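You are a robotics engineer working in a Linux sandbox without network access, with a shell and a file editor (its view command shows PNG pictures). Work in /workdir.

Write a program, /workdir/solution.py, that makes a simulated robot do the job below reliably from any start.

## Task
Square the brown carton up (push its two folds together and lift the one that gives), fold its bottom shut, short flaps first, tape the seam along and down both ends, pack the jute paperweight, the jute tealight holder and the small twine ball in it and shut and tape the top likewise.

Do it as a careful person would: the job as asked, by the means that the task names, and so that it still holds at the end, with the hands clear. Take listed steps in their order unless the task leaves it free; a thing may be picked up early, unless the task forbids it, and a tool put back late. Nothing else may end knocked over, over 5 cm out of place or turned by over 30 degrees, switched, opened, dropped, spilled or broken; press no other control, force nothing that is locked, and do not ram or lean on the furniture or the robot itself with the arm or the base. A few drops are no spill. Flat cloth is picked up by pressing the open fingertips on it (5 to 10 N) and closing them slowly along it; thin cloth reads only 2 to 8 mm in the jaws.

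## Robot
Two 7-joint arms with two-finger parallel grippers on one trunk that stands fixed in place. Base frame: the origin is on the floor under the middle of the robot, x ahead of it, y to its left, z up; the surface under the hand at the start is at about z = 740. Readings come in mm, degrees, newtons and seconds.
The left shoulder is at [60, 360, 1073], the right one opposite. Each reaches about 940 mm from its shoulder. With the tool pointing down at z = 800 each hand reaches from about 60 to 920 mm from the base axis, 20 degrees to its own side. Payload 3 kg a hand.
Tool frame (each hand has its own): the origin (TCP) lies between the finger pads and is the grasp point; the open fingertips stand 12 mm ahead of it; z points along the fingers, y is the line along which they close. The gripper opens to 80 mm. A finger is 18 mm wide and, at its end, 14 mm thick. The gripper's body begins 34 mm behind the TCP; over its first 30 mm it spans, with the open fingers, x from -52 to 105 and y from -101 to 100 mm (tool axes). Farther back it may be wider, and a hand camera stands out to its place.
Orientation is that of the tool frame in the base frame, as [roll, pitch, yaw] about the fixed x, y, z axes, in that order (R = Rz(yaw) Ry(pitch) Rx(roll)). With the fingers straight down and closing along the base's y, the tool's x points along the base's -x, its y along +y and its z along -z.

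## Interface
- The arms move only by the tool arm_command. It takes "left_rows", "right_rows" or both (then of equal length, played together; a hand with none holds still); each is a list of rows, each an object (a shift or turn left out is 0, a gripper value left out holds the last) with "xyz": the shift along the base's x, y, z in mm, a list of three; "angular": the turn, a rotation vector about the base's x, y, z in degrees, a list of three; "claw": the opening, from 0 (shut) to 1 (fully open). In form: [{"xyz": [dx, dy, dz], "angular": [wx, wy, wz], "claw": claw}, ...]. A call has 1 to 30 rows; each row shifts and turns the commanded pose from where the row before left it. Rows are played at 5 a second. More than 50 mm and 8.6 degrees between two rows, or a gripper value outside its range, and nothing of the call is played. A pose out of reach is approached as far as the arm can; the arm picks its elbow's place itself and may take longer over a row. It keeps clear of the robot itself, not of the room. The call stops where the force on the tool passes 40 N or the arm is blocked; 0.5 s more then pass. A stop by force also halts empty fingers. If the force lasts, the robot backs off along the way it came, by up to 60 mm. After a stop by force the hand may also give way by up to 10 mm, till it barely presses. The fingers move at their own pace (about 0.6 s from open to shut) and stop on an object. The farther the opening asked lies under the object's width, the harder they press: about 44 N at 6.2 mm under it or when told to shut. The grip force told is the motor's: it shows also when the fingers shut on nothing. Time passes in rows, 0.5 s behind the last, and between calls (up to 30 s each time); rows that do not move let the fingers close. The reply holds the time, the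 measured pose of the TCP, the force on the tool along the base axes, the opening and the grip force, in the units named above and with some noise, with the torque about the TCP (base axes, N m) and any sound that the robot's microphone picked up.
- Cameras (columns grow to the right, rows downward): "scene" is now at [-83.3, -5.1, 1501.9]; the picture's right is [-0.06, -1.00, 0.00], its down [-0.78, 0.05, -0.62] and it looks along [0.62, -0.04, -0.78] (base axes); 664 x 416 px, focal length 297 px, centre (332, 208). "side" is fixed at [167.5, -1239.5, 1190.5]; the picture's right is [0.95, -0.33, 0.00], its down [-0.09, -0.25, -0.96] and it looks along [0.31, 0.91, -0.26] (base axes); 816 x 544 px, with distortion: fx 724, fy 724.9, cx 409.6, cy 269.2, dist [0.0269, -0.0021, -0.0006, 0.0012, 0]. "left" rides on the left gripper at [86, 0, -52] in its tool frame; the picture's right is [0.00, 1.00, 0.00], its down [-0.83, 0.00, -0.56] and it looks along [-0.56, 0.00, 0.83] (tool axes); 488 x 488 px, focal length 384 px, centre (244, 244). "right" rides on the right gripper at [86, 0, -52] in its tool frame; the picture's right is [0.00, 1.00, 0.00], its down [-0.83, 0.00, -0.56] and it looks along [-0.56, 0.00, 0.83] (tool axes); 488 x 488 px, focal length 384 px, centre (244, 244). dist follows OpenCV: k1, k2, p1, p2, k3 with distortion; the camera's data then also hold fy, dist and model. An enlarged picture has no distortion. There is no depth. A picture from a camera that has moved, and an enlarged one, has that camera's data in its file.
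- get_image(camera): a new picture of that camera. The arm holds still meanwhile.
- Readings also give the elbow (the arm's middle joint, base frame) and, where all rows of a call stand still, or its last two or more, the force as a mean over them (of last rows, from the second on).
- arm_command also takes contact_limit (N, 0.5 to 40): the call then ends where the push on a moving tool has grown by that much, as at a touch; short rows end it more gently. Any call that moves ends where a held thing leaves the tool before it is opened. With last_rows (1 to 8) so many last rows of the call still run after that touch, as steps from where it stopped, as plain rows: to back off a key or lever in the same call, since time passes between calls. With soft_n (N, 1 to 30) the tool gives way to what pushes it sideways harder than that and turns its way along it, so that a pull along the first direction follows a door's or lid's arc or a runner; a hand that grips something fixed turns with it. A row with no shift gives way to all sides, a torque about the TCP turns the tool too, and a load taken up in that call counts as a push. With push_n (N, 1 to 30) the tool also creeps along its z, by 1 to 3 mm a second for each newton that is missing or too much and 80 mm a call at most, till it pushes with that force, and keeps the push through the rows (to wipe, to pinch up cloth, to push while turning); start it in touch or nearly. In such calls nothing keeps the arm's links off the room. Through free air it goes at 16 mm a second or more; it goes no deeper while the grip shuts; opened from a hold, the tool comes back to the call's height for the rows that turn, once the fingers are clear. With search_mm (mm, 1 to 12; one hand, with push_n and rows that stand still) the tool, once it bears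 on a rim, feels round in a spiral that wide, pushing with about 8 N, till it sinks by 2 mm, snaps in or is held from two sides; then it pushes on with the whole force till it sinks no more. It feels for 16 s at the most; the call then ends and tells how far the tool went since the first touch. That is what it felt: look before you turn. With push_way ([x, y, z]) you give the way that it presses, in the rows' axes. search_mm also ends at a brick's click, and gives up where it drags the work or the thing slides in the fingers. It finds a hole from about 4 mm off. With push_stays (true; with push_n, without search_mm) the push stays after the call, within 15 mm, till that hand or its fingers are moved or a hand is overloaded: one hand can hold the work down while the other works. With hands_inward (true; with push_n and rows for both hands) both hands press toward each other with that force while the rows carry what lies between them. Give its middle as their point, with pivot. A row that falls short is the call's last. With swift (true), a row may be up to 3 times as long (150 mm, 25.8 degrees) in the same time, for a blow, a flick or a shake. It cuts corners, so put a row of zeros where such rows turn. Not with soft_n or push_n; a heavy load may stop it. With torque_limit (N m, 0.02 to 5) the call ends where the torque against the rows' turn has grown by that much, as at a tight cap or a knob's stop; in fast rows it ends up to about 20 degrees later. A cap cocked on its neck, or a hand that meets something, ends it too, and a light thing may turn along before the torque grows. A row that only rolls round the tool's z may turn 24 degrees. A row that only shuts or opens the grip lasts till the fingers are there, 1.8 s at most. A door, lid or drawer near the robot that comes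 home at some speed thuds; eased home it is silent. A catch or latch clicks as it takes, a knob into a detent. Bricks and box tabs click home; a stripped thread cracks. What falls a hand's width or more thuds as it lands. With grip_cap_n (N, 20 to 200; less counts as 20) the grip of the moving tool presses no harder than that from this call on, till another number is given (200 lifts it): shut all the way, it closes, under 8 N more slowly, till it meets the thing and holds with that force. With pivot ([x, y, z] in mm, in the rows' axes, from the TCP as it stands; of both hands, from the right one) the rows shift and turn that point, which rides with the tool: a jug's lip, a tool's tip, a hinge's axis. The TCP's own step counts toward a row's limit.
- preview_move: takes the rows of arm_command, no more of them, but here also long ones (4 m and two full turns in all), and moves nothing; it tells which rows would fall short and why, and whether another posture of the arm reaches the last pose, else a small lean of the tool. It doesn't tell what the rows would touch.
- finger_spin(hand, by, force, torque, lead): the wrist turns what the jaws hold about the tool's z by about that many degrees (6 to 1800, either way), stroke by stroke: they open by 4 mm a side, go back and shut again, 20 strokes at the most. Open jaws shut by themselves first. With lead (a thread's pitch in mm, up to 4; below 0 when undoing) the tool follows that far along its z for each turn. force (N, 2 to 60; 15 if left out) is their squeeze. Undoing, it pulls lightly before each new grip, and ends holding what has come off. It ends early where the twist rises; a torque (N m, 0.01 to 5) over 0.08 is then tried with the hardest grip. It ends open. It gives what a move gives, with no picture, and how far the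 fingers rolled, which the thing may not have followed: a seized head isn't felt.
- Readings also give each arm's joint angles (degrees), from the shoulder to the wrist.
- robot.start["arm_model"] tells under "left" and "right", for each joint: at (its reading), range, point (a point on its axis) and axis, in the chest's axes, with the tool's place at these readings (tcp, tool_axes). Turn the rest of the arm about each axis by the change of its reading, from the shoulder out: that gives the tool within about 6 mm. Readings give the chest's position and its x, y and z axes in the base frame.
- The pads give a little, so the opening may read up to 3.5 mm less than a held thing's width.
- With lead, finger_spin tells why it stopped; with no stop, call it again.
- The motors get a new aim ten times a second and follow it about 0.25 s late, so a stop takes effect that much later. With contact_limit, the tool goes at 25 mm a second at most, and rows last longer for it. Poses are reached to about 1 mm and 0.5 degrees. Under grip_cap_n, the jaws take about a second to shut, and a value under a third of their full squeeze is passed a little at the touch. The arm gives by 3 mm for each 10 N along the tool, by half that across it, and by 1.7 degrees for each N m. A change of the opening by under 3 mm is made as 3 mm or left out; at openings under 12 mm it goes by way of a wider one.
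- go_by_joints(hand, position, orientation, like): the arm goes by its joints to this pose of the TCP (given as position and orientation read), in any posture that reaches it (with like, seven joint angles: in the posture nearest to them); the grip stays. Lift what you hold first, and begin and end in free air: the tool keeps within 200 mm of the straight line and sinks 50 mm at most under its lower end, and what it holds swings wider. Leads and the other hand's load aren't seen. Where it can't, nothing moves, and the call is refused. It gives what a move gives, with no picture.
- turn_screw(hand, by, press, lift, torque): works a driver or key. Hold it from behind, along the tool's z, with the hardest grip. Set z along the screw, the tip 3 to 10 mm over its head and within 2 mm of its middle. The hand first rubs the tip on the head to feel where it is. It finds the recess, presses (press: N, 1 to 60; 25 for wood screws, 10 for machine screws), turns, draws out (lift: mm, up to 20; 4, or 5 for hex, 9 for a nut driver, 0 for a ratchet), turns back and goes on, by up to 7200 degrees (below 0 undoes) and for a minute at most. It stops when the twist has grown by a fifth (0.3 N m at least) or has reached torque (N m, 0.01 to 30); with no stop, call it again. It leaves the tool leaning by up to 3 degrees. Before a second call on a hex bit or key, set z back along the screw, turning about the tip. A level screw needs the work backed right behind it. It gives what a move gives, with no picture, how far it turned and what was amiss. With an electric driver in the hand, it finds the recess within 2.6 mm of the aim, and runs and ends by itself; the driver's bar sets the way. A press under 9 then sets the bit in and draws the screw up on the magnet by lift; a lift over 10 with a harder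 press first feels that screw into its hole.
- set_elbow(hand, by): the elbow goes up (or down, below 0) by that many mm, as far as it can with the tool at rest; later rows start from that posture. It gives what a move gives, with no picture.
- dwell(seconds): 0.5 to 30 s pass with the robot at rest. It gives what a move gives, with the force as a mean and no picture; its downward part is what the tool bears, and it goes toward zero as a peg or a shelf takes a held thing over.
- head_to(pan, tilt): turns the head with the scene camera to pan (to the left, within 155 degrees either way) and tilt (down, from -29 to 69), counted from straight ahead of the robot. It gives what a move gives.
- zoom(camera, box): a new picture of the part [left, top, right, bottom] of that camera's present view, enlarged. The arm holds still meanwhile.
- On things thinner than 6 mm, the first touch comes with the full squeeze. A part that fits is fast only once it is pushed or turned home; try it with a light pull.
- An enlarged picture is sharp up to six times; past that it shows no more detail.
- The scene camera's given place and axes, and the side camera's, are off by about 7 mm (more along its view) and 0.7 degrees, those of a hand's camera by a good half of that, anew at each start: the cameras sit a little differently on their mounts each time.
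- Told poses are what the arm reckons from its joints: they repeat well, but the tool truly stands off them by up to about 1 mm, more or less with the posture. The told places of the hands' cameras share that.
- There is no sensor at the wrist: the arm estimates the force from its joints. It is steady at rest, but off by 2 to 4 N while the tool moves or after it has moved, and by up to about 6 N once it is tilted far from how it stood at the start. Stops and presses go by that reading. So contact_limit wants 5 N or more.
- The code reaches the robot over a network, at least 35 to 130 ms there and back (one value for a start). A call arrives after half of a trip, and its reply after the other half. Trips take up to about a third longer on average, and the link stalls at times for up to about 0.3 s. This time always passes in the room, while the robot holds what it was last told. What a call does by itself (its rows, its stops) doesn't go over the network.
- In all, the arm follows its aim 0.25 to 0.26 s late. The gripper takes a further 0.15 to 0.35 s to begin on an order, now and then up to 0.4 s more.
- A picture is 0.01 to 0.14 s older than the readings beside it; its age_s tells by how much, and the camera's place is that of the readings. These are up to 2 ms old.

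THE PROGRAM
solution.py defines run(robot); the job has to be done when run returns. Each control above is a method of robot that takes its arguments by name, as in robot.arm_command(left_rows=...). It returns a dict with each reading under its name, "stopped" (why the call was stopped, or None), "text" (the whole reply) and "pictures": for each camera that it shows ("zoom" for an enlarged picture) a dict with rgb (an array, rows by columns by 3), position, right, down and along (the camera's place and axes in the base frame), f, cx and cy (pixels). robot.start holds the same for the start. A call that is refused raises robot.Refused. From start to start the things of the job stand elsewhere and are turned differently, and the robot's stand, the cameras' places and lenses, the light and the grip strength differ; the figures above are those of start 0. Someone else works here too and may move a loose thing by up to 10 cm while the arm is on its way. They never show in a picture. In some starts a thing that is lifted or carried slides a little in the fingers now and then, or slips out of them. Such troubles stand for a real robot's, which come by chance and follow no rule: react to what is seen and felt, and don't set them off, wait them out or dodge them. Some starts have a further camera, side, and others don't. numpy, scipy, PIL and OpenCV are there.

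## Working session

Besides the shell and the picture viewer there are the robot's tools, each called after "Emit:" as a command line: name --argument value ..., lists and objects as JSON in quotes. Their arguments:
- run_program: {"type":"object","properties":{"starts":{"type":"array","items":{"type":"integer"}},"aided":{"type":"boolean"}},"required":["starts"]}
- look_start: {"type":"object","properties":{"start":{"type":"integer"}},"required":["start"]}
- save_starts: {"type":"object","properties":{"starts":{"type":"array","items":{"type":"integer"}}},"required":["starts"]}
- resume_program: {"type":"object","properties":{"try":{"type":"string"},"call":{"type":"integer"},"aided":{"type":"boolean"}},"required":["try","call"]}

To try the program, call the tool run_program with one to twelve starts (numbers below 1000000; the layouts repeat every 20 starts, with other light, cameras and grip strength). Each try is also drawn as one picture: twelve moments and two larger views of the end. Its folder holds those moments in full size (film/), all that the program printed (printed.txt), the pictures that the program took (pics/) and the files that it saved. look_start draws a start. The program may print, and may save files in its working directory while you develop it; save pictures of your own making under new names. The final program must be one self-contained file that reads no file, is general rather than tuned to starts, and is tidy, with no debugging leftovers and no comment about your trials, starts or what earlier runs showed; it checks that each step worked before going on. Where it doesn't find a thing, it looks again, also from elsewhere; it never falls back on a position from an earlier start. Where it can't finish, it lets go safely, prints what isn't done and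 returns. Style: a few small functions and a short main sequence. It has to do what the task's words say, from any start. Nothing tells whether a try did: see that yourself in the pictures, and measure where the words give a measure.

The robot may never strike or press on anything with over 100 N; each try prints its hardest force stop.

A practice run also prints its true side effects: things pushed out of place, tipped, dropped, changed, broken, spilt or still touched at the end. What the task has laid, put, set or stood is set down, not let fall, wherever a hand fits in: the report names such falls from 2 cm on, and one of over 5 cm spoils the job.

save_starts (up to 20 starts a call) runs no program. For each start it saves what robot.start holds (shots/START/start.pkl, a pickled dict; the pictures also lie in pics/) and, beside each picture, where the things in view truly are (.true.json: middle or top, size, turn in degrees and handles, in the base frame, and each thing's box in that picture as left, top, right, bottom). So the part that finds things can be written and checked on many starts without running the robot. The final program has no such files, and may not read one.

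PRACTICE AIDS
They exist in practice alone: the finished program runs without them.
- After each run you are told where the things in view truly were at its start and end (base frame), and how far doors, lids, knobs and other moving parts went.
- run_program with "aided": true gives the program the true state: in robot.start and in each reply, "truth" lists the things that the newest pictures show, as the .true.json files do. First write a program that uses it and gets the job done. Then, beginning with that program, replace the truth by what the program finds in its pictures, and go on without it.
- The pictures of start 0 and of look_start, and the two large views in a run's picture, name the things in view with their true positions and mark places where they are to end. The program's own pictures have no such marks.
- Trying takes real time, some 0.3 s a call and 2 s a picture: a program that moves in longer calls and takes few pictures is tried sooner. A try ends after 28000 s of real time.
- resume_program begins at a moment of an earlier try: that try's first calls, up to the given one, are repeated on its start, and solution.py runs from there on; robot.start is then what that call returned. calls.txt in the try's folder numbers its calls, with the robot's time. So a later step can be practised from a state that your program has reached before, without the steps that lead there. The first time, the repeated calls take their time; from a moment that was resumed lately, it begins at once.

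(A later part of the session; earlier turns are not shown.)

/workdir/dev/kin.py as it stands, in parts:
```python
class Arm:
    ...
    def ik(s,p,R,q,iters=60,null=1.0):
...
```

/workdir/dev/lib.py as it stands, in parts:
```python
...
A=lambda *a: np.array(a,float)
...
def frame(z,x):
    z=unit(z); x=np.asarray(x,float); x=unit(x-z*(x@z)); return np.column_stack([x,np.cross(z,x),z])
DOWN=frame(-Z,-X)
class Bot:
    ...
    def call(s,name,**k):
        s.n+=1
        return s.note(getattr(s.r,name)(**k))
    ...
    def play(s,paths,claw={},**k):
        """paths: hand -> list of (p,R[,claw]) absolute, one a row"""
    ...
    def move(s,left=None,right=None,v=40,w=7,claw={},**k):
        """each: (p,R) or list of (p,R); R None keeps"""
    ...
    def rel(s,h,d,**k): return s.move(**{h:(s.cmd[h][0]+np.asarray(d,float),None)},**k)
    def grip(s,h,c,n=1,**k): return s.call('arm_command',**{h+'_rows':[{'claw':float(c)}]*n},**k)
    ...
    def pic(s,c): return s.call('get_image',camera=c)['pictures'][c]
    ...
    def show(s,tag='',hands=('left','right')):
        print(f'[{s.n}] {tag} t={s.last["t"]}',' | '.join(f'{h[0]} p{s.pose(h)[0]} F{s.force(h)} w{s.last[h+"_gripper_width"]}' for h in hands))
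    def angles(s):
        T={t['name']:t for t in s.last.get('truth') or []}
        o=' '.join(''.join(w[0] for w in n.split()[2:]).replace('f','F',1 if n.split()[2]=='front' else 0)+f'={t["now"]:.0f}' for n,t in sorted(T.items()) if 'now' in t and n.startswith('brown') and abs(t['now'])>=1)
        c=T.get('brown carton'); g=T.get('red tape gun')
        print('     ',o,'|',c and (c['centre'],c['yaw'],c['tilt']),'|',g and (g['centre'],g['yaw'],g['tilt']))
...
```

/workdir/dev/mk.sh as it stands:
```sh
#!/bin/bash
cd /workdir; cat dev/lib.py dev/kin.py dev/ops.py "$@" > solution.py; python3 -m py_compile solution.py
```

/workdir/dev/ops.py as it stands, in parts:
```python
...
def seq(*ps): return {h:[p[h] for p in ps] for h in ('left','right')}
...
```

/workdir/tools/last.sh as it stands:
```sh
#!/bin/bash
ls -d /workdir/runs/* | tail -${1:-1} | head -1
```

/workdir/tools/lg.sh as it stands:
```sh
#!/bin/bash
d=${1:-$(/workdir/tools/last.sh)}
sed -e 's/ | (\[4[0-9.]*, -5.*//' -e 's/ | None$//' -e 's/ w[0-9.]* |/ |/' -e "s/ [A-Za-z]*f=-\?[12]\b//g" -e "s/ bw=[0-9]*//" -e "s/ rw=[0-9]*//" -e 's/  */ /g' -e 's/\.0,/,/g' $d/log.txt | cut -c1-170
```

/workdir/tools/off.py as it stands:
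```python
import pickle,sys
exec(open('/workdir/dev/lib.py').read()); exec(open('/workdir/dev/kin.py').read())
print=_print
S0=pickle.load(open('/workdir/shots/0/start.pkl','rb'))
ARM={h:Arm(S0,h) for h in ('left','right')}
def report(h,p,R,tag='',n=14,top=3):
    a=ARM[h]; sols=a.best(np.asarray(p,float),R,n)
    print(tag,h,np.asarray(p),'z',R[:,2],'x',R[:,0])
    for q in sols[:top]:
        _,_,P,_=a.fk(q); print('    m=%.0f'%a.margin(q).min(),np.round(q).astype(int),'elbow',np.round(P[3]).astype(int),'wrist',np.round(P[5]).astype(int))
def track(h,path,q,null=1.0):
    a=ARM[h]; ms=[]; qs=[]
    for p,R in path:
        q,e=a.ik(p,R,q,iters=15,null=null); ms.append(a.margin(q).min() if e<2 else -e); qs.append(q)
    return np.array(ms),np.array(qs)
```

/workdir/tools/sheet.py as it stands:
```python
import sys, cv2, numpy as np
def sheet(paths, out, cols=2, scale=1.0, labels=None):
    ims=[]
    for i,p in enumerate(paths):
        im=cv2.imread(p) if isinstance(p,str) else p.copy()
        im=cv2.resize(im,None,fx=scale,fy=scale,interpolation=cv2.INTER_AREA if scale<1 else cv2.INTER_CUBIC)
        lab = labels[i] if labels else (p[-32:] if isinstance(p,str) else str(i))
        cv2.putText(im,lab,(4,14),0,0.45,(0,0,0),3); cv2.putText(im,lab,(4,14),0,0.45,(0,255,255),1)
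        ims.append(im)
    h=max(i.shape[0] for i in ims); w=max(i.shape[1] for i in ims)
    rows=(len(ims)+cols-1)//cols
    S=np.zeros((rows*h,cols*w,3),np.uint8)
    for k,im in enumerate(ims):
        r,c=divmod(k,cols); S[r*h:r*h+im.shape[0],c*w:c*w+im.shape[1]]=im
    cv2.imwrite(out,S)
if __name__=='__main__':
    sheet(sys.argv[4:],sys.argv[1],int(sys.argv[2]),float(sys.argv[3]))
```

Emit:
resume_program --try "017_start0" --call 84 --aided true

```text
start 0: the program crashed; ended at 153 s after 11 calls; force stops 5, the hardest at 59 N; side effects: carton back bottom is still touched; carton front bottom is still touched; picture: runs/018_start0/film.png
truly, at the start (base frame, mm): brown carton middle [547.0, -151.0, 742.0], turned -83.0 degrees; jute paperweight middle [496.0, 182.0, 765.0], turned 20.0 degrees; brown carton inside top [503.0, -156.0, 828.0], turned -83.0 degrees; jute tealight holder middle [530.0, 88.0, 769.0], turned 20.0 degrees; small twine ball middle [462.0, 276.0, 770.0], turned 20.0 degrees; brown carton back bottom flap middle [474.0, -330.0, 752.0], turned to 0.0 degrees (shut 90.0, open 0.0); brown carton back wall middle [568.0, -319.0, 752.0], turned to 178.0 degrees (shut 90.0, open 0.0); brown carton right bottom flap middle [482.0, -365.0, 745.0], turned to -0.0 degrees (shut 90.0, open 0.0); brown carton right wall middle [572.0, -354.0, 745.0], turned to 2.0 degrees (shut 90.0, open 0.0); project board middle [496.0, 182.0, 744.0], turned 20.0 degrees; brown carton front bottom flap middle [454.0, -162.0, 742.0], turned to 0.0 degrees (shut 90.0, open 0.0); brown carton back top flap middle [661.0, -308.0, 752.0], turned to 0.0 degrees (shut 90.0, open 0.0); brown carton left bottom flap middle [454.0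, -126.0, 749.0], turned to 0.0 degrees (shut 90.0, open 0.0); brown carton left wall middle [543.0, -116.0, 749.0], turned to 2.0 degrees (shut 90.0, open 0.0); brown carton right top flap middle [661.0, -343.0, 745.0], turned to -0.0 degrees (shut 90.0, open 0.0); brown carton front top flap middle [640.0, -139.0, 742.0], turned to 0.0 degrees (shut 90.0, open 0.0)
truly, at the end (base frame, mm): brown carton middle [449.0, -185.0, 876.0], turned -104.0 degrees; jute paperweight middle [496.0, 182.0, 765.0], turned 20.0 degrees; brown carton inside top [533.0, -207.0, 921.0], turned -104.0 degrees; jute tealight holder middle [530.0, 87.0, 769.0], turned 20.0 degrees; small twine ball middle [462.0, 276.0, 770.0], turned 20.0 degrees; brown carton front bottom flap middle [455.0, -187.0, 970.0], turned to 7.7 degrees (shut 90.0, open 0.0); brown carton back bottom flap middle [615.0, -226.0, 970.0], turned to 4.2 degrees (shut 90.0, open 0.0); brown carton left bottom flap middle [554.0, -127.0, 940.0], turned to 66.8 degrees (shut 90.0, open 0.0); brown carton back wall middle [618.0, -227.0, 876.0], turned to 89.3 degrees (shut 90.0, open 0.0); brown carton right bottom flap middle [513.0, -282.0, 927.0], turned to 85.5 degrees (shut 90.0, open 0.0); brown carton left wall middle [564.0, -88.0, 876.0], turned to 90.7 degrees (shut 90.0, open 0.0); brown carton right wall middle [503.0, -324.0, 876.0], turned to 90.7 degrees (shut 90.0, open 0.0); brown carton front top flap middle [450.0, -186.0, 783.0], turned to 1.3 degrees (shut 90.0, open 0.0); brown carton back top flap middle [618.0, -227.0, 783.0], turned to -0.2 degrees (shut 90.0, open 0.0); brown carton left top flap middle [564.0, -88.0, 787.0], turned to 0.0 degrees (shut 90.0, open 0.0); brown carton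 right top flap middle [503.0, -324.0, 787.0], turned to -0.0 degrees (shut 90.0, open 0.0)
truly, parts that move: brown carton back bottom flap turns from 90 (shut) to 0 (open) degrees: 0 at the start, -1.2 to 4.2 on the way, 4.2 at the end; brown carton back wall turns from 90 (shut) to 0 (open) degrees: 178 at the start, 88.5 to 178 on the way, 89.3 at the end; brown carton right bottom flap turns from 90 (shut) to 0 (open) degrees: -0 at the start, -0 to 141.4 on the way, 85.5 at the end; brown carton right wall turns from 90 (shut) to 0 (open) degrees: 2 at the start, 2 to 91.5 on the way, 90.7 at the end; brown carton front bottom flap turns from 90 (shut) to 0 (open) degrees: 0 at the start, -3.2 to 9.5 on the way, 7.7 at the end; brown carton back top flap turns from 90 (shut) to 0 (open) degrees: 0 at the start, -0.2 to 1.6 on the way, -0.2 at the end; brown carton left bottom flap turns from 90 (shut) to 0 (open) degrees: 0 at the start, 0 to 128 on the way, 66.8 at the end; brown carton left wall turns from 90 (shut) to 0 (open) degrees: 2 at the start, 2 to 91.5 on the way, 90.7 at the end
Traceback (most recent call last):
  File "solution.py", line 171, in run
    b.play({'left':[lf(-1,86,65,gap=g)+(g/80,) for g in (6,12,18,24,30)]}); b.show(); b.angles()
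    ~~~~~~^^^^^^^^^^^^^^^^^^^^^^^^^^^^^^^^^^^^^^^^^^^^^^^^^^^^^^^^^^^^^^^^
  File "solution.py", line 45, in play
    r=s.call('arm_command',**args,**k)
  File "solution.py", line 27, in call
    return s.note(getattr(s.r,name)(**k))
                  ~~~~~~~~~~~~~~~~~^^^^^
Refused: row 1 steps farther than a row can; nothing moved
```

```bash
cd /workdir && tools/lg.sh; python3 tools/sheet.py view/a.png 3 0.7 $(ls $(tools/last.sh)/pics/*.png | tail -3); tail -4 $(tools/last.sh)/calls.txt
```

```text
[2] t=145.0 l p[ 412.5 -158.8 1006.1] F[ 0.1 0.7 -0.2] | r p[ 658. -223.7 1006.3] F[-0.6 -0.8 0.6] w0.0
 lbf=66 lw=88 rbf=99 | ([449, -190, 876.0], -89, 90)
[29.3, 11.2, 25.8, 122.5, 20.1, 28.1, -51.4] [5, 14.1, 2.2, 111.8, 29.9, 54.9, -101.7]
[3] 0 t=146.2 l p[ 433.7 -158.5 1006.8] F[-2.3 0.4 -0.6] | r p[ 638.1 -224.5 1006.2] F[ 2.1 -0.5 1.4] w0.0
 bbf=3 lbf=66 lw=88 rbf=86 | ([450, -190, 876.0], -90, 90)
 SHORT 4 left 7.3 0.5 [28.1, 14.1, 24.5, 117.9, 18.3, 31.1, -52.4]
 SHORT 4 right 7.9 0.9 [4.8, 8.3, 2.3, 119.2, 30.5, 53.1, -102.8]
[4] 15 t=147.3 l p[ 444.5 -157.7 1007.5] F[-20.3 7.1 2.4] | r p[ 625.5 -230.8 1010. ] F[19.6 -7.7 -2.5] w0.0
 Fbf=10 lbf=66 lw=92 rbf=86 | ([444, -187, 877.0], -97, 90)
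 STOP 5 stopped in row 3 (left hand): the force on the tool passed its limit at 49 N (the readings are from after the 
[5] 30 t=148.4 l p[ 444.1 -157.5 1007.8] F[-6.4 4.9 2. ] | r p[ 623.8 -238.1 1009.3] F[ 6.7 -3. -2.5] w0.0
 bbf=4 Fbf=7 lbf=66 lw=91 rbf=86 | ([447, -186, 876.0], -98, 90)
 STOP 6 stopped in row 4 (left hand): the force on the tool passed its limit at 59 N (the readings are from after the 
[6] 45 t=149.6 l p[ 445.7 -157.3 1007.4] F[-5.8 3.1 -0.1] | r p[ 621.9 -244.9 1009.7] F[ 6.3 -3.5 -0.6] w0.0
 bbf=4 Fbf=8 lbf=66 lw=91 rbf=86 | ([447, -185, 876.0], -101, 90)
 STOP 7 stopped in row 3 (left hand): the force on the tool passed its limit at 53 N (the readings are from after the 
[7] 60 t=150.8 l p[ 446.6 -157.4 1007.2] F[-7.3 5.1 2.2] | r p[ 620.1 -249.6 1009.6] F[ 6.9 -2.9 -0.4] w0.0
 bbf=4 Fbf=8 lbf=66 lw=91 rbf=86 | ([447, -185, 876.0], -103, 90)
 STOP 8 stopped in row 3 (left hand): the force on the tool passed its limit at 56 N (the readings are from after the 
[8] 75 t=151.9 l p[ 447.5 -158.1 1006.9] F[-7. 5.8 3.2] | r p[ 619.6 -252.9 1010.1] F[ 7.1 -2.8 0.3] w0.0
 bbf=4 Fbf=8 lbf=67 lw=91 rbf=86 | ([448, -185, 876.0], -104, 90)
 STOP 9 stopped in row 4 (left hand): the force on the tool passed its limit at 55 N (the readings are from after the 
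[9] 86 t=153.1 l p[ 449.3 -158.1 1006.5] F[-7.3 5.3 0.5] | r p[ 620.9 -254.3 1009.5] F[ 6.5 -2.8 1.4] w0.0
 bbf=4 Fbf=8 lbf=67 lw=91 rbf=86 | ([449, -185, 876.0], -104, 90)
91 150.8 s arm_command
92 151.9 s arm_command
93 153.1 s arm_command
94 153.2 s get_image
```

View /workdir/view/a.png

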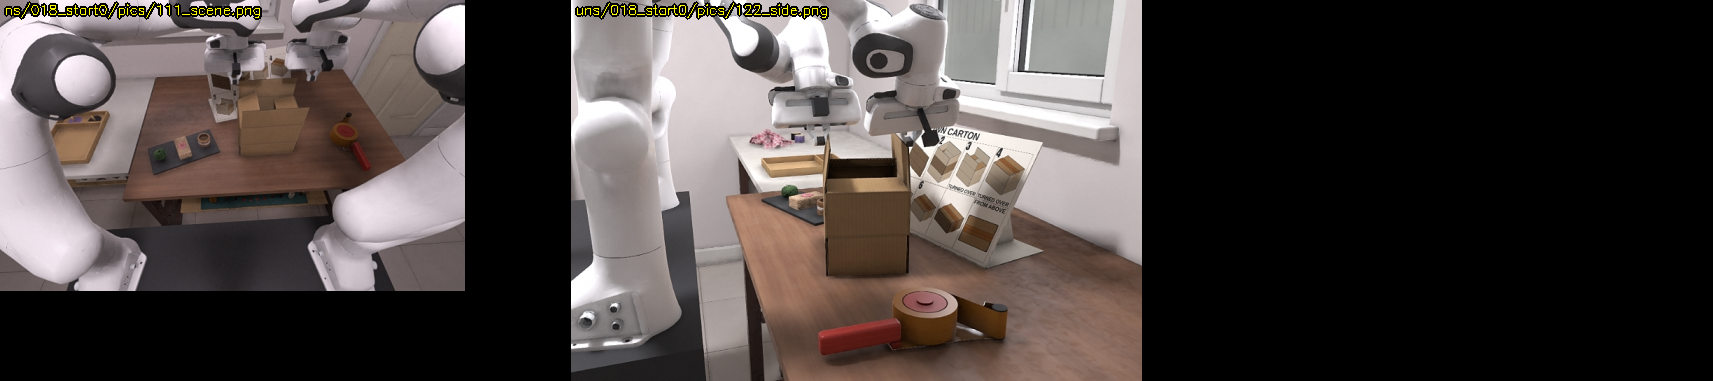

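```bash
cd /workdir
cat > dev/e12.py <<'E'
def run(robot):
    b=Bot(robot)
    U=-Y; V=X; C=A(539,-191.5,923)
    b.grip('left',.4); b.rel('left',Z*70)
    def both(u,h): return {k:(C+sg*U*(u+47)+V*22+Z*(h+12),DOWN) for k,sg in (('left',-1),('right',1))}
    b.move(**both(150,150),claw={'left':1,'right':1}); b.move(**both(145,62)); b.show(); b.angles()
    b.move(**seq(both(128,62),both(110,60),both(90,54),both(76,44)),v=8); b.show(); b.angles()
    b.move(**seq(both(68,25),both(66,0)),v=8); b.show(); b.angles(); b.pic('side')
    for hold in (0,0,10,30,30):
        b.move(**seq(both(68,-15),both(74,-32)),v=8); b.show(hold); b.angles()
        if hold: b.call('dwell',seconds=hold); b.show()
        b.move(**seq(both(66,0),both(66,45)),v=15); b.angles()
    b.move(**both(120,170)); b.call('dwell',seconds=20); b.angles(); b.pic('scene')
E
dev/mk.sh dev/e12.py
```

```text
(no output)
```

Emit:
resume_program --try "016_start0" --call 54 --aided true

```text
start 0: the program ran to its end; ended at 202 s after 23 calls; force stops 0; side effects: none; picture: runs/019_start0/film.png
truly, at the start (base frame, mm): brown carton middle [547.0, -151.0, 742.0], turned -83.0 degrees; jute paperweight middle [496.0, 182.0, 765.0], turned 20.0 degrees; brown carton inside top [503.0, -156.0, 828.0], turned -83.0 degrees; jute tealight holder middle [530.0, 88.0, 769.0], turned 20.0 degrees; small twine ball middle [462.0, 276.0, 770.0], turned 20.0 degrees; brown carton back bottom flap middle [474.0, -330.0, 752.0], turned to 0.0 degrees (shut 90.0, open 0.0); brown carton back wall middle [568.0, -319.0, 752.0], turned to 178.0 degrees (shut 90.0, open 0.0); brown carton right bottom flap middle [482.0, -365.0, 745.0], turned to -0.0 degrees (shut 90.0, open 0.0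); brown carton right wall middle [572.0, -354.0, 745.0], turned to 2.0 degrees (shut 90.0, open 0.0); project board middle [496.0, 182.0, 744.0], turned 20.0 degrees; brown carton front bottom flap middle [454.0, -162.0, 742.0], turned to 0.0 degrees (shut 90.0, open 0.0); brown carton back top flap middle [661.0, -308.0, 752.0], turned to 0.0 degrees (shut 90.0, open 0.0); brown carton left bottom flap middle [454.0, -126.0, 749.0], turned to 0.0 degrees (shut 90.0, open 0.0); brown carton left wall middle [543.0, -116.0, 749.0], turned to 2.0 degrees (shut 90.0, open 0.0); brown carton right top flap middle [661.0, -343.0, 745.0], turned to -0.0 degrees (shut 90.0, open 0.0); brown carton front top flap middle [640.0, -139.0, 742.0], turned to 0.0 degrees (shut 90.0, open 0.0)
truly, at the end (base frame, mm): brown carton middle [452.0, -186.0, 876.0], turned -90.0 degrees; jute paperweight middle [496.0, 182.0, 765.0], turned 20.0 degrees; brown carton inside top [538.0, -186.0, 921.0], turned -90.0 degrees; jute tealight holder middle [530.0, 87.0, 769.0], turned 20.0 degrees; small twine ball middle [462.0, 276.0, 770.0], turned 20.0 degrees; brown carton left bottom flap middle [537.0, -109.0, 934.0], turned to 75.7 degrees (shut 90.0, open 0.0); brown carton right bottom flap middle [540.0, -268.0, 931.0], turned to 79.0 degrees (shut 90.0, open 0.0); brown carton back bottom flap middle [624.0, -191.0, 970.0], turned to 1.2 degrees (shut 90.0, open 0.0); brown carton right wall middle [539.0, -310.0, 876.0], turned to 88.1 degrees (shut 90.0, open 0.0); brown carton left wall middle [538.0, -67.0, 876.0], turned to 88.1 degrees (shut 90.0, open 0.0); brown carton front bottom flap middle [451.0, -186.0, 970.0], turned to -1.5 degrees (shut 90.0, open 0.0); brown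 carton back wall middle [625.0, -191.0, 876.0], turned to 91.9 degrees (shut 90.0, open 0.0); brown carton right top flap middle [539.0, -310.0, 787.0], turned to -0.0 degrees (shut 90.0, open 0.0); brown carton left top flap middle [538.0, -67.0, 787.0], turned to 0.0 degrees (shut 90.0, open 0.0); brown carton back top flap middle [625.0, -191.0, 783.0], turned to 0.5 degrees (shut 90.0, open 0.0); brown carton front top flap middle [453.0, -186.0, 783.0], turned to 1.3 degrees (shut 90.0, open 0.0)
truly, parts that move: brown carton back bottom flap turns from 90 (shut) to 0 (open) degrees: 0 at the start, 0 to 1.2 on the way, 1.2 at the end; brown carton back wall turns from 90 (shut) to 0 (open) degrees: 178 at the start, 90.5 to 178 on the way, 91.9 at the end; brown carton right bottom flap turns from 90 (shut) to 0 (open) degrees: -0 at the start, -0 to 130.8 on the way, 79 at the end; brown carton right wall turns from 90 (shut) to 0 (open) degrees: 2 at the start, 2 to 89.5 on the way, 88.1 at the end; brown carton front bottom flap turns from 90 (shut) to 0 (open) degrees: 0 at the start, -3.3 to 0.4 on the way, -1.5 at the end; brown carton back top flap turns from 90 (shut) to 0 (open) degrees: 0 at the start, 0 to 1.5 on the way, 0.5 at the end; brown carton left bottom flap turns from 90 (shut) to 0 (open) degrees: 0 at the start, 0 to 125.4 on the way, 75.7 at the end; brown carton left wall turns from 90 (shut) to 0 (open) degrees: 2 at the start, 2 to 89.5 on the way, 88.1 at the end
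```

```bash
cd /workdir && tools/lg.sh; tail -1 $(tools/last.sh)/calls.txt
```

```text
[4] t=81.5 l p[561.6 0.3 997.7] F[ 0.9 1.2 -0.7] | r p[ 561.4 -383.1 996. ] F[ 0.1 -0.6 0.5] w80.0
 lw=89 | ([454, -194, 876.0], -89, 90)
[5] t=84.5 l p[561.3 -68.2 979.3] F[ 1.7 4.5 -0.2] | r p[ 561.5 -314.7 978.5] F[ 0.8 -7.4 0.6] w79.5
 lbf=54 lw=89 rbf=50 | ([454, -187, 876.0], -89, 90)
[6] t=86.5 l p[561.1 -80.8 938.1] F[ 0.3 -0.7 2.3] | r p[ 562.2 -301.9 937. ] F[0.2 1.2 6.7] w80.0
 Fbf=-3 lbf=89 lw=89 rbf=90 | ([454, -187, 876.0], -89, 90)
[8] 0 t=88.1 l p[561.1 -73. 905.7] F[ 0.1 -0.9 2.3] | r p[ 562.4 -309.5 904.8] F[1.2 1.3 7.7] w80.0
 Fbf=-3 lbf=123 lw=89 rbf=129 | ([453, -187, 876.0], -89, 90)
 lbf=63 lw=89 rbf=66 | ([452, -187, 876.0], -90, 90)
[10] 0 t=92.7 l p[561.4 -71.6 905.6] F[-1.4 -1.4 3.5] | r p[ 561.5 -310.7 903.6] F[-1. -0.2 4.6] w80.0
 lbf=125 lw=89 rbf=131 | ([452, -187, 876.0], -90, 90)
 lbf=66 lw=89 rbf=70 | ([452, -187, 876.0], -90, 90)
[12] 10 t=97.2 l p[561.5 -72.3 904.9] F[-0.5 -1.1 2.6] | r p[ 561.7 -310.7 903.5] F[0.1 1. 6. ] w80.0
 lbf=125 lw=88 rbf=131 | ([452, -186, 876.0], -90, 90)
[13] t=107.8 l p[561.6 -72.2 904.7] F[-0.4 -1. 2.5] | r p[ 561.7 -310.7 903.4] F[0.5 1.1 5.6] w80.0
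 lbf=76 lw=88 rbf=79 | ([452, -186, 876.0], -90, 90)
[15] 30 t=112.3 l p[560.9 -73.1 905. ] F[0.3 0.2 3.1] | r p[ 561.5 -310.2 903.3] F[-1.7 -0.2 5.2] w80.0
 lbf=125 lw=88 rbf=130 | ([452, -186, 876.0], -90, 90)
[16] t=142.8 l p[560.9 -73.1 904.8] F[ 0.7 -0.3 2.8] | r p[ 561.5 -310.2 903.1] F[-1.4 -0.1 5.2] w80.0
 lbf=76 lw=88 rbf=79 | ([452, -186, 876.0], -90, 90)
[18] 30 t=147.4 l p[561.2 -73.3 904.5] F[ 0.8 -0.1 2.7] | r p[ 561.7 -309.2 903.5] F[0.2 1.5 3.1] w80.0
 lbf=125 lw=88 rbf=129 | ([452, -186, 876.0], -90, 90)
[19] t=177.9 l p[561.2 -73.6 904.6] F[ 1.2 -0.8 2. ] | r p[ 561.7 -309.2 903.3] F[0.7 2. 2.9] w80.0
 lbf=76 lw=88 rbf=79 | ([452, -186, 876.0], -90, 90)
 lbf=76 lw=88 rbf=79 | ([452, -186, 876.0], -90, 90)
77 201.7 s get_image
```

```bash
cd /workdir
cat >> dev/ops.py <<'E'
def long_pinch(C,U,sg,phi,a=50,back=0,r=64,u=104):
    """hand sg (-1 left: near flap, +1 right: far flap) on the flap's outer corner, camera outward"""
    V=np.cross(Z,U); I=-sg*V; f=np.radians(phi); t=np.radians(a)
    d=I*np.sin(f)+Z*np.cos(f)
    R=frame(-sg*U*np.sin(t)-d*np.cos(t),sg*U-d)
    return C-I*86+d*r+sg*U*u-R[:,2]*back,R
def lerp(P,Q,n):
    rv=Rot.from_matrix(Q[1]@P[1].T).as_rotvec()
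    return [(P[0]+(Q[0]-P[0])*s,Rot.from_rotvec(rv*s).as_matrix()@P[1]) for s in np.linspace(0,1,n+1)[1:]]
E
python3 - <<'E'
exec(open('/workdir/tools/off.py').read()); exec(open('/workdir/dev/ops.py').read())
U=-Y
for x,y,z in ((430,-120,845),(430,-220,927),(520,-170,927),(600,-220,845),(600,-220,927)):
  C=A(x,y,z)
  for h,sg in (('left',-1),('right',1)):
    a=ARM[h]; P0=(C+sg*U*200+Z*200,DOWN); q,e=a.ik(*P0,a.at,iters=200)
    path=lerp(P0,long_pinch(C,U,sg,0,back=50),12)+[long_pinch(C,U,sg,p) for p in range(0,71,10)]
    ms,qs=track(h,path,q)
    print(C,h,np.round(ms[9:]).astype(int),np.round(qs[12]).astype(int),np.round(qs[-1]).astype(int))
E
```

```text
[ 430. -120.  845.] left [18 18 18 25 26 30 33 38 42 47 51] [  40    1    9  149  110   32 -142] [ 24  31   1 123  73  83 -80]
[ 430. -120.  845.] right [  27   31   34   34   29   25   21    7  -47 -114 -127] [  25    9  -23  140   70   58 -141] [  71   27  -64  164  137   91 -209]
[ 430. -220.  927.] left [30 30 30 36 38 40 43 47 51 54 57] [  45    1   14  138   98   23 -120] [ 29  27   7 117  78  79 -68]
[ 430. -220.  927.] right [  33   36   40   37   30   25   20   16    8  -44 -119] [  25   -2  -37  137   53   69 -133] [  20   -8  -39  164  101   66 -209]
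[ 520. -170.  927.] left [35 35 35 39 42 46 51 56 61 65 65] [  33    3   12  135   86   32 -119] [ 20  34   7 105  70  86 -64]
[ 520. -170.  927.] right [  47   51   54   52   46   40   35   25    9  -33 -104] [  12   12  -17  122   59   69 -129] [  16    4  -22  150  115   66 -209]
[ 600. -220.  845.] left [50 51 52 52 61 64 61 56 51 45 40] [   6   32   42  116   73   19 -120] [ 13  59  20  76  58  81 -56]
[ 600. -220.  845.] right [  64   68   69   67   63   52   36   20    4  -55 -110] [ -13   32    5  103   53   67 -130] [   5   28  -17  132  114   75 -209]
[ 600. -220.  927.] left [51 51 52 56 60 65 70 65 60 55 49] [  17   18   28  118   72   29 -109] [ 13  50  19  80  61  84 -53]
[ 600. -220.  927.] right [ 66  70  75  71  63  57  45  30  14  -7 -76] [  -7   24   -2  103   53   74 -125] [  -2   15   -9  135  108   67 -209]
```

```bash
cd /workdir && python3 - <<'E'
s=open('dev/ops.py').read()
s=s.replace("a=50,back=0,r=64,u=104","a=65,back=0,r=66,u=104").replace("R=frame(-sg*U*np.sin(t)-d*np.cos(t),sg*U-d)","R=frame(-sg*U*np.sin(t)-d*np.cos(t),sg*d-U)")
s+='''
def straddle(C,U,h,gap,u=-35,a=20):
    t=np.radians(a); R=frame(U*np.sin(t)-Z*np.cos(t),-U)
    return C+U*u+Z*(h+9*np.sin(t))-R[:,2]*12,R,gap/80
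'''
open('dev/ops.py','w').write(s)
E
python3 - <<'E'
exec(open('/workdir/tools/off.py').read()); exec(open('/workdir/dev/ops.py').read())
U=-Y
for x,y,z in ((430,-120,845),(430,-220,927),(520,-170,927),(600,-220,845)):
  C=A(x,y,z)
  for h,sg in (('left',-1),('right',1)):
    a=ARM[h]; P0=(C+sg*U*200+Z*200,DOWN); q,e=a.ik(*P0,a.at,iters=200)
    path=lerp(P0,long_pinch(C,U,sg,0,back=50),12)+[long_pinch(C,U,sg,p) for p in range(0,76,15)]
    ms,qs=track(h,path,q)
    print(C,h,np.round(ms[9:]).astype(int),np.round(qs[12]).astype(int),np.round(qs[-1]).astype(int))
E
cat > dev/e13.py <<'E'
def run(robot):
    b=Bot(robot)
    U=-Y; V=X; C=A(538,-188.5,927)
    J=lambda:print(b.last['left_joint angles'],b.last['right_joint angles'])
    RA=frame(-Z*np.cos(np.radians(30))-V*.5,-V)
    hold=lambda h:(C-V*12+Z*(h+4.5)-RA[:,2]*12,RA)
    lp=lambda sg,*a,**k: long_pinch(C,U,sg,*a,**k)
    b.move(left=lp(-1,0,back=70),claw={'left':.4,'right':1})
    b.move(right=[hold(130)]); b.move(right=[hold(30),hold(-8)],v=20); b.show(); b.angles(); J()
    b.move(left=lp(-1,0),v=20); b.grip('left',0); b.show(); b.angles(); b.pic('side')
    b.move(left=[lp(-1,p) for p in range(0,46,5)]); b.show(); b.angles(); b.pic('side')
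    b.move(right=[(hold(0)[0]+V*15+Z*30,None),(hold(0)[0]+V*25+Z*140,None),(C+U*200+Z*200,DOWN)]); b.show(); b.angles()
    b.move(right=lp(1,0,back=70),claw={'right':.4}); b.move(right=lp(1,0),v=20); b.grip('right',0); b.show(); b.angles()
    b.move(right=[lp(1,p) for p in range(0,46,5)]); b.show(); b.angles(); J()
    b.move(left=[lp(-1,p) for p in range(45,76,5)],right=[lp(1,p) for p in range(45,76,5)]); b.show(); b.angles(); J(); b.pic('side')
    b.call('dwell',seconds=6)
    b.move(left=[lp(-1,p) for p in range(75,44,-5)],right=[lp(1,p) for p in range(75,44,-5)]); b.show(); b.angles()
    b.call('arm_command',left_rows=[{'claw':.2}],right_rows=[{'claw':.2}])
    b.move(left=lp(-1,45,back=50),right=lp(1,45,back=50)); b.angles()
    b.move(left=straddle(C,U,120,80)[:2],right=(A(450,-500,1100),DOWN),claw={'left':1}); b.angles()
    b.move(left=straddle(C,U,52,80)[:2],v=20)
    b.play({'left':[straddle(C,U,72*np.cos(np.radians(p))+1.5,2*(86-72*np.sin(np.radians(p)))+3) for p in (45,50,55,60,65,70,75,80,85,90,93)]}); b.show(); b.angles(); b.pic('side'); b.pic('left')
E
dev/mk.sh dev/e13.py
```

```text
[ 430. -120.  845.] left [16 16 16 21 25 30 35 40 45] [  40    3    2  153  119   50 -156] [ 25  31  -1 129  89  84 -84]
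[ 430. -120.  845.] right [37 37 37 36 30 25 21 19 19] [ -2  13  -1 138  75  70  31] [ -8  19   1 155 106  82 -70]
[ 430. -220.  927.] left [29 28 27 34 36 39 43 47 50] [  45    0    9  140  119   38 -142] [ 31  25   5 124  95  77 -72]
[ 430. -220.  927.] right [45 44 43 39 32 26 21 19 18] [ -8   5  -9 135  62  82  39] [-11   4 -14 156  88  85 -56]
[ 520. -170.  927.] left [33 32 32 37 42 46 52 56 60] [  33    4    7  137  105   45 -137] [ 21  31   5 114  86  82 -68]
[ 520. -170.  927.] right [59 58 56 54 46 39 34 31 30] [ -4  15  -5 120  67  79  44] [ -8  12  -4 144  99  80 -53]
[ 600. -220.  845.] left [51 51 51 58 62 59 54 48 42] [   1   34   43  116   95   30 -145] [  8  57  24  88  71  71 -62]
[ 600. -220.  845.] right [66 64 63 62 65 59 54 51 51] [-11  37  -1 100  65  81  43] [-23  34   7 123  93  78 -54]
```

Emit:
resume_program --try "019_start0" --call 77 --aided true

```text
start 0: the program ran to its end; ended at 247 s after 24 calls; force stops 0; side effects: carton back bottom is still touched; carton front bottom is still touched; picture: runs/020_start0/film.png
truly, at the start (base frame, mm): brown carton middle [547.0, -151.0, 742.0], turned -83.0 degrees; jute paperweight middle [496.0, 182.0, 765.0], turned 20.0 degrees; brown carton inside top [503.0, -156.0, 828.0], turned -83.0 degrees; jute tealight holder middle [530.0, 88.0, 769.0], turned 20.0 degrees; small twine ball middle [462.0, 276.0, 770.0], turned 20.0 degrees; brown carton back bottom flap middle [474.0, -330.0, 752.0], turned to 0.0 degrees (shut 90.0, open 0.0); brown carton back wall middle [568.0, -319.0, 752.0], turned to 178.0 degrees (shut 90.0, open 0.0); brown carton right bottom flap middle [482.0, -365.0, 745.0], turned to -0.0 degrees (shut 90.0, open 0.0);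 brown carton right wall middle [572.0, -354.0, 745.0], turned to 2.0 degrees (shut 90.0, open 0.0); project board middle [496.0, 182.0, 744.0], turned 20.0 degrees; brown carton front bottom flap middle [454.0, -162.0, 742.0], turned to 0.0 degrees (shut 90.0, open 0.0); brown carton back top flap middle [661.0, -308.0, 752.0], turned to 0.0 degrees (shut 90.0, open 0.0); brown carton left bottom flap middle [454.0, -126.0, 749.0], turned to 0.0 degrees (shut 90.0, open 0.0); brown carton left wall middle [543.0, -116.0, 749.0], turned to 2.0 degrees (shut 90.0, open 0.0); brown carton right top flap middle [661.0, -343.0, 745.0], turned to -0.0 degrees (shut 90.0, open 0.0); brown carton front top flap middle [640.0, -139.0, 742.0], turned to 0.0 degrees (shut 90.0, open 0.0)
truly, at the end (base frame, mm): brown carton middle [453.0, -186.0, 876.0], turned -91.0 degrees; jute paperweight middle [496.0, 182.0, 765.0], turned 20.0 degrees; brown carton inside top [540.0, -188.0, 921.0], turned -91.0 degrees; jute tealight holder middle [530.0, 87.0, 769.0], turned 20.0 degrees; small twine ball middle [462.0, 276.0, 770.0], turned 20.0 degrees; brown carton left bottom flap middle [540.0, -112.0, 923.0], turned to 89.7 degrees (shut 90.0, open 0.0); brown carton front bottom flap middle [496.0, -187.0, 927.0], turned to 89.6 degrees (shut 90.0, open 0.0); brown carton back bottom flap middle [584.0, -195.0, 928.0], turned to 89.4 degrees (shut 90.0, open 0.0); brown carton left wall middle [543.0, -69.0, 876.0], turned to 88.0 degrees (shut 90.0, open 0.0); brown carton back wall middle [627.0, -196.0, 876.0], turned to 92.0 degrees (shut 90.0, open 0.0); brown carton right bottom flap middle [540.0, -270.0, 923.0], turned to 89.7 degrees (shut 90.0, open 0.0); brown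 carton right wall middle [537.0, -313.0, 876.0], turned to 88.0 degrees (shut 90.0, open 0.0); brown carton left top flap middle [543.0, -69.0, 787.0], turned to 0.0 degrees (shut 90.0, open 0.0); brown carton front top flap middle [454.0, -186.0, 783.0], turned to 0.9 degrees (shut 90.0, open 0.0); brown carton back top flap middle [626.0, -196.0, 783.0], turned to 1.6 degrees (shut 90.0, open 0.0); brown carton right top flap middle [537.0, -313.0, 787.0], turned to -0.0 degrees (shut 90.0, open 0.0)
truly, parts that move: brown carton back bottom flap turns from 90 (shut) to 0 (open) degrees: 0 at the start, -1.3 to 89.4 on the way, 89.4 at the end; brown carton back wall turns from 90 (shut) to 0 (open) degrees: 178 at the start, 90.5 to 178 on the way, 92 at the end; brown carton right bottom flap turns from 90 (shut) to 0 (open) degrees: -0 at the start, -0 to 130.8 on the way, 89.7 at the end; brown carton right wall turns from 90 (shut) to 0 (open) degrees: 2 at the start, 2 to 89.5 on the way, 88 at the end; brown carton front bottom flap turns from 90 (shut) to 0 (open) degrees: 0 at the start, -3.3 to 89.6 on the way, 89.6 at the end; brown carton back top flap turns from 90 (shut) to 0 (open) degrees: 0 at the start, 0 to 1.7 on the way, 1.6 at the end; brown carton left bottom flap turns from 90 (shut) to 0 (open) degrees: 0 at the start, 0 to 125.4 on the way, 89.7 at the end; brown carton left wall turns from 90 (shut) to 0 (open) degrees: 2 at the start, 2 to 89.5 on the way, 88 at the end
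```

```bash
cd /workdir && tools/lg.sh; python3 tools/sheet.py view/a.png 3 0.62 $(ls $(tools/last.sh)/pics/*.png | tail -5); tail -1 $(tools/last.sh)/calls.txt
```

```text
[3] t=209.0 l p[ 452.2 -22.5 1023. ] F[ 0. 1.1 -1.8] | r p[ 533.3 -188.5 936.9] F[-0.1 -1.6 9. ] w80.0
 lbf=92 lw=88 rbf=92 | ([453, -186, 876.0], -90, 90)
[17.4, -1.6, 16.3, 139.1, 97.1, 50, -132.4] [1.6, 18.9, 16.4, 112.7, 3.6, 76.9, 16.8]
[5] t=211.7 l p[452.2 -85.9 992.8] F[ 0. 3. -1.4] | r p[ 532.9 -188.5 936.7] F[ 0.1 -1.5 8.1] w80.0
 lbf=93 lw=88 rbf=92 | ([452, -186, 876.0], -90, 90)
[7] t=214.4 l p[498.6 -85.9 973.9] F[-2.5 2.4 1.9] | r p[ 533.2 -188.4 936.7] F[ 1. -0.4 7.7] w80.0
 Fbf=44 lbf=93 lw=88 rbf=93 | ([453, -186, 876.0], -90, 90)
[9] t=217.2 l p[499.3 -85.7 974. ] F[0. 5.6 0.9] | r p[ 537.5 -388.6 1127. ] F[ 0.4 1.7 -0.3] w80.0
 Fbf=45 lbf=89 lw=88 rbf=85 | ([454, -186, 876.0], -90, 90)
[12] t=223.5 l p[498.6 -86.1 973.7] F[-2.5 1.9 2.4] | r p[ 624.2 -292.6 993. ] F[-0.3 0.3 -0.2] w3.2
 Fbf=45 lbf=88 lw=88 rbf=85 | ([451, -186, 876.0], -90, 90)
[13] t=226.1 l p[498.6 -86.7 973.8] F[-2. -0.7 1.8] | r p[ 577.6 -291.3 974.3] F[-0.1 5.1 2.6] w3.2
 bbf=44 Fbf=45 lbf=88 lw=89 rbf=88 | ([451, -187, 876.0], -91, 90)
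[15.9, 23, 16.3, 117.1, 82.9, 64.1, -88.7] [-15, 9.4, 3.9, 135.7, 85, 71.1, -10.6]
[14] t=228.2 l p[515.1 -86.6 947.5] F[-4. 4.8 9.7] | r p[ 561.6 -292.5 946.8] F[2.8 0.6 8.1] w3.5
 bbf=72 Fbf=72 lbf=89 lw=88 rbf=89 | ([452, -187, 876.0], -90, 90)
[12.9, 34.3, 16, 108.6, 81.2, 76.2, -66.1] [-17.4, 14, 3.5, 140.2, 95.9, 78.6, -49.7]
[17] t=236.8 l p[499.6 -85.7 973.8] F[-3. 3.2 -1.4] | r p[ 578.1 -292.7 973.7] F[-0.1 1.7 -2.5] w3.2
 bbf=45 Fbf=45 lbf=89 lw=88 rbf=89 | ([452, -185, 877.0], -90, 90)
 bbf=41 Fbf=41 lbf=88 lw=88 rbf=88 | ([452, -185, 876.0], -91, 90)
 bbf=40 Fbf=41 lbf=88 lw=88 rbf=88 | ([453, -187, 876.0], -91, 90)
[22] t=246.7 l p[ 539.4 -150.9 944.1] F[-0.7 0.8 7.9] | r p[ 450.4 -500.4 1101. ] F[1.1 0.8 0.3] w16.2
 bbf=89 Fbf=90 lbf=90 lw=88 rbf=90 | ([453, -186, 876.0], -91, 90)
101 247.0 s get_image
```

View /workdir/view/a.png

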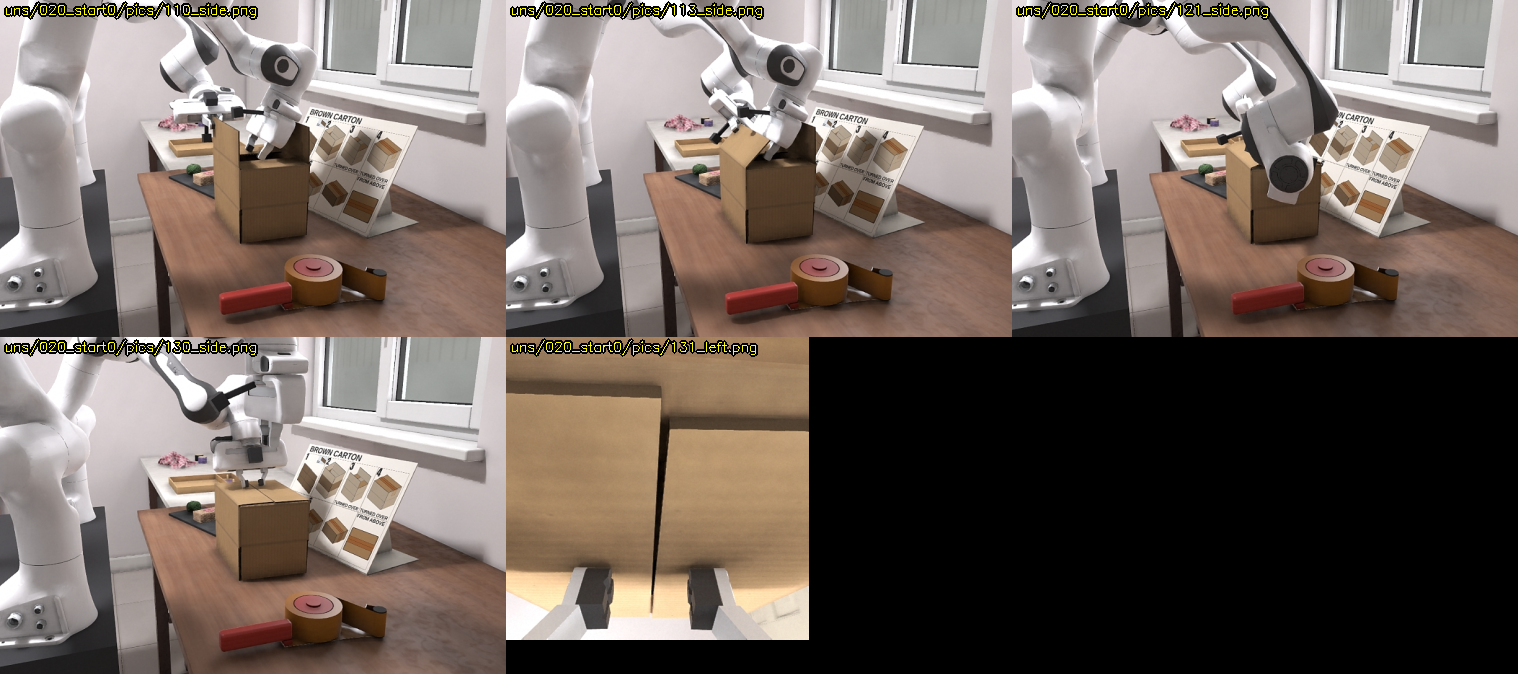

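```bash
cd /workdir
ls runs/004_start0/pics/*.png runs/005_start0/pics/*.png | tr '\n' ' '; python3 tools/sheet.py view/a.png 3 1.0 runs/004_start0/pics/0{03,07,09,13}_right.png runs/004_start0/pics/0{10,14}_zoom.png
```

```text
runs/004_start0/pics/000_left.png runs/004_start0/pics/000_right.png runs/004_start0/pics/000_scene.png runs/004_start0/pics/000_side.png runs/004_start0/pics/003_right.png runs/004_start0/pics/004_zoom.png runs/004_start0/pics/007_right.png runs/004_start0/pics/009_right.png runs/004_start0/pics/010_zoom.png runs/004_start0/pics/013_right.png runs/004_start0/pics/014_zoom.png runs/004_start0/pics/018_right.png runs/004_start0/pics/019_zoom.png runs/004_start0/pics/020_zoom.png runs/005_start0/pics/000_left.png runs/005_start0/pics/000_right.png runs/005_start0/pics/000_scene.png runs/005_start0/pics/000_side.png runs/005_start0/pics/003_zoom.png runs/005_start0/pics/005_zoom.png runs/005_start0/pics/008_side.png runs/005_start0/pics/011_side.png runs/005_start0/pics/019_side.png runs/005_start0/pics/024_side.png runs/005_start0/pics/028_side.png 
```

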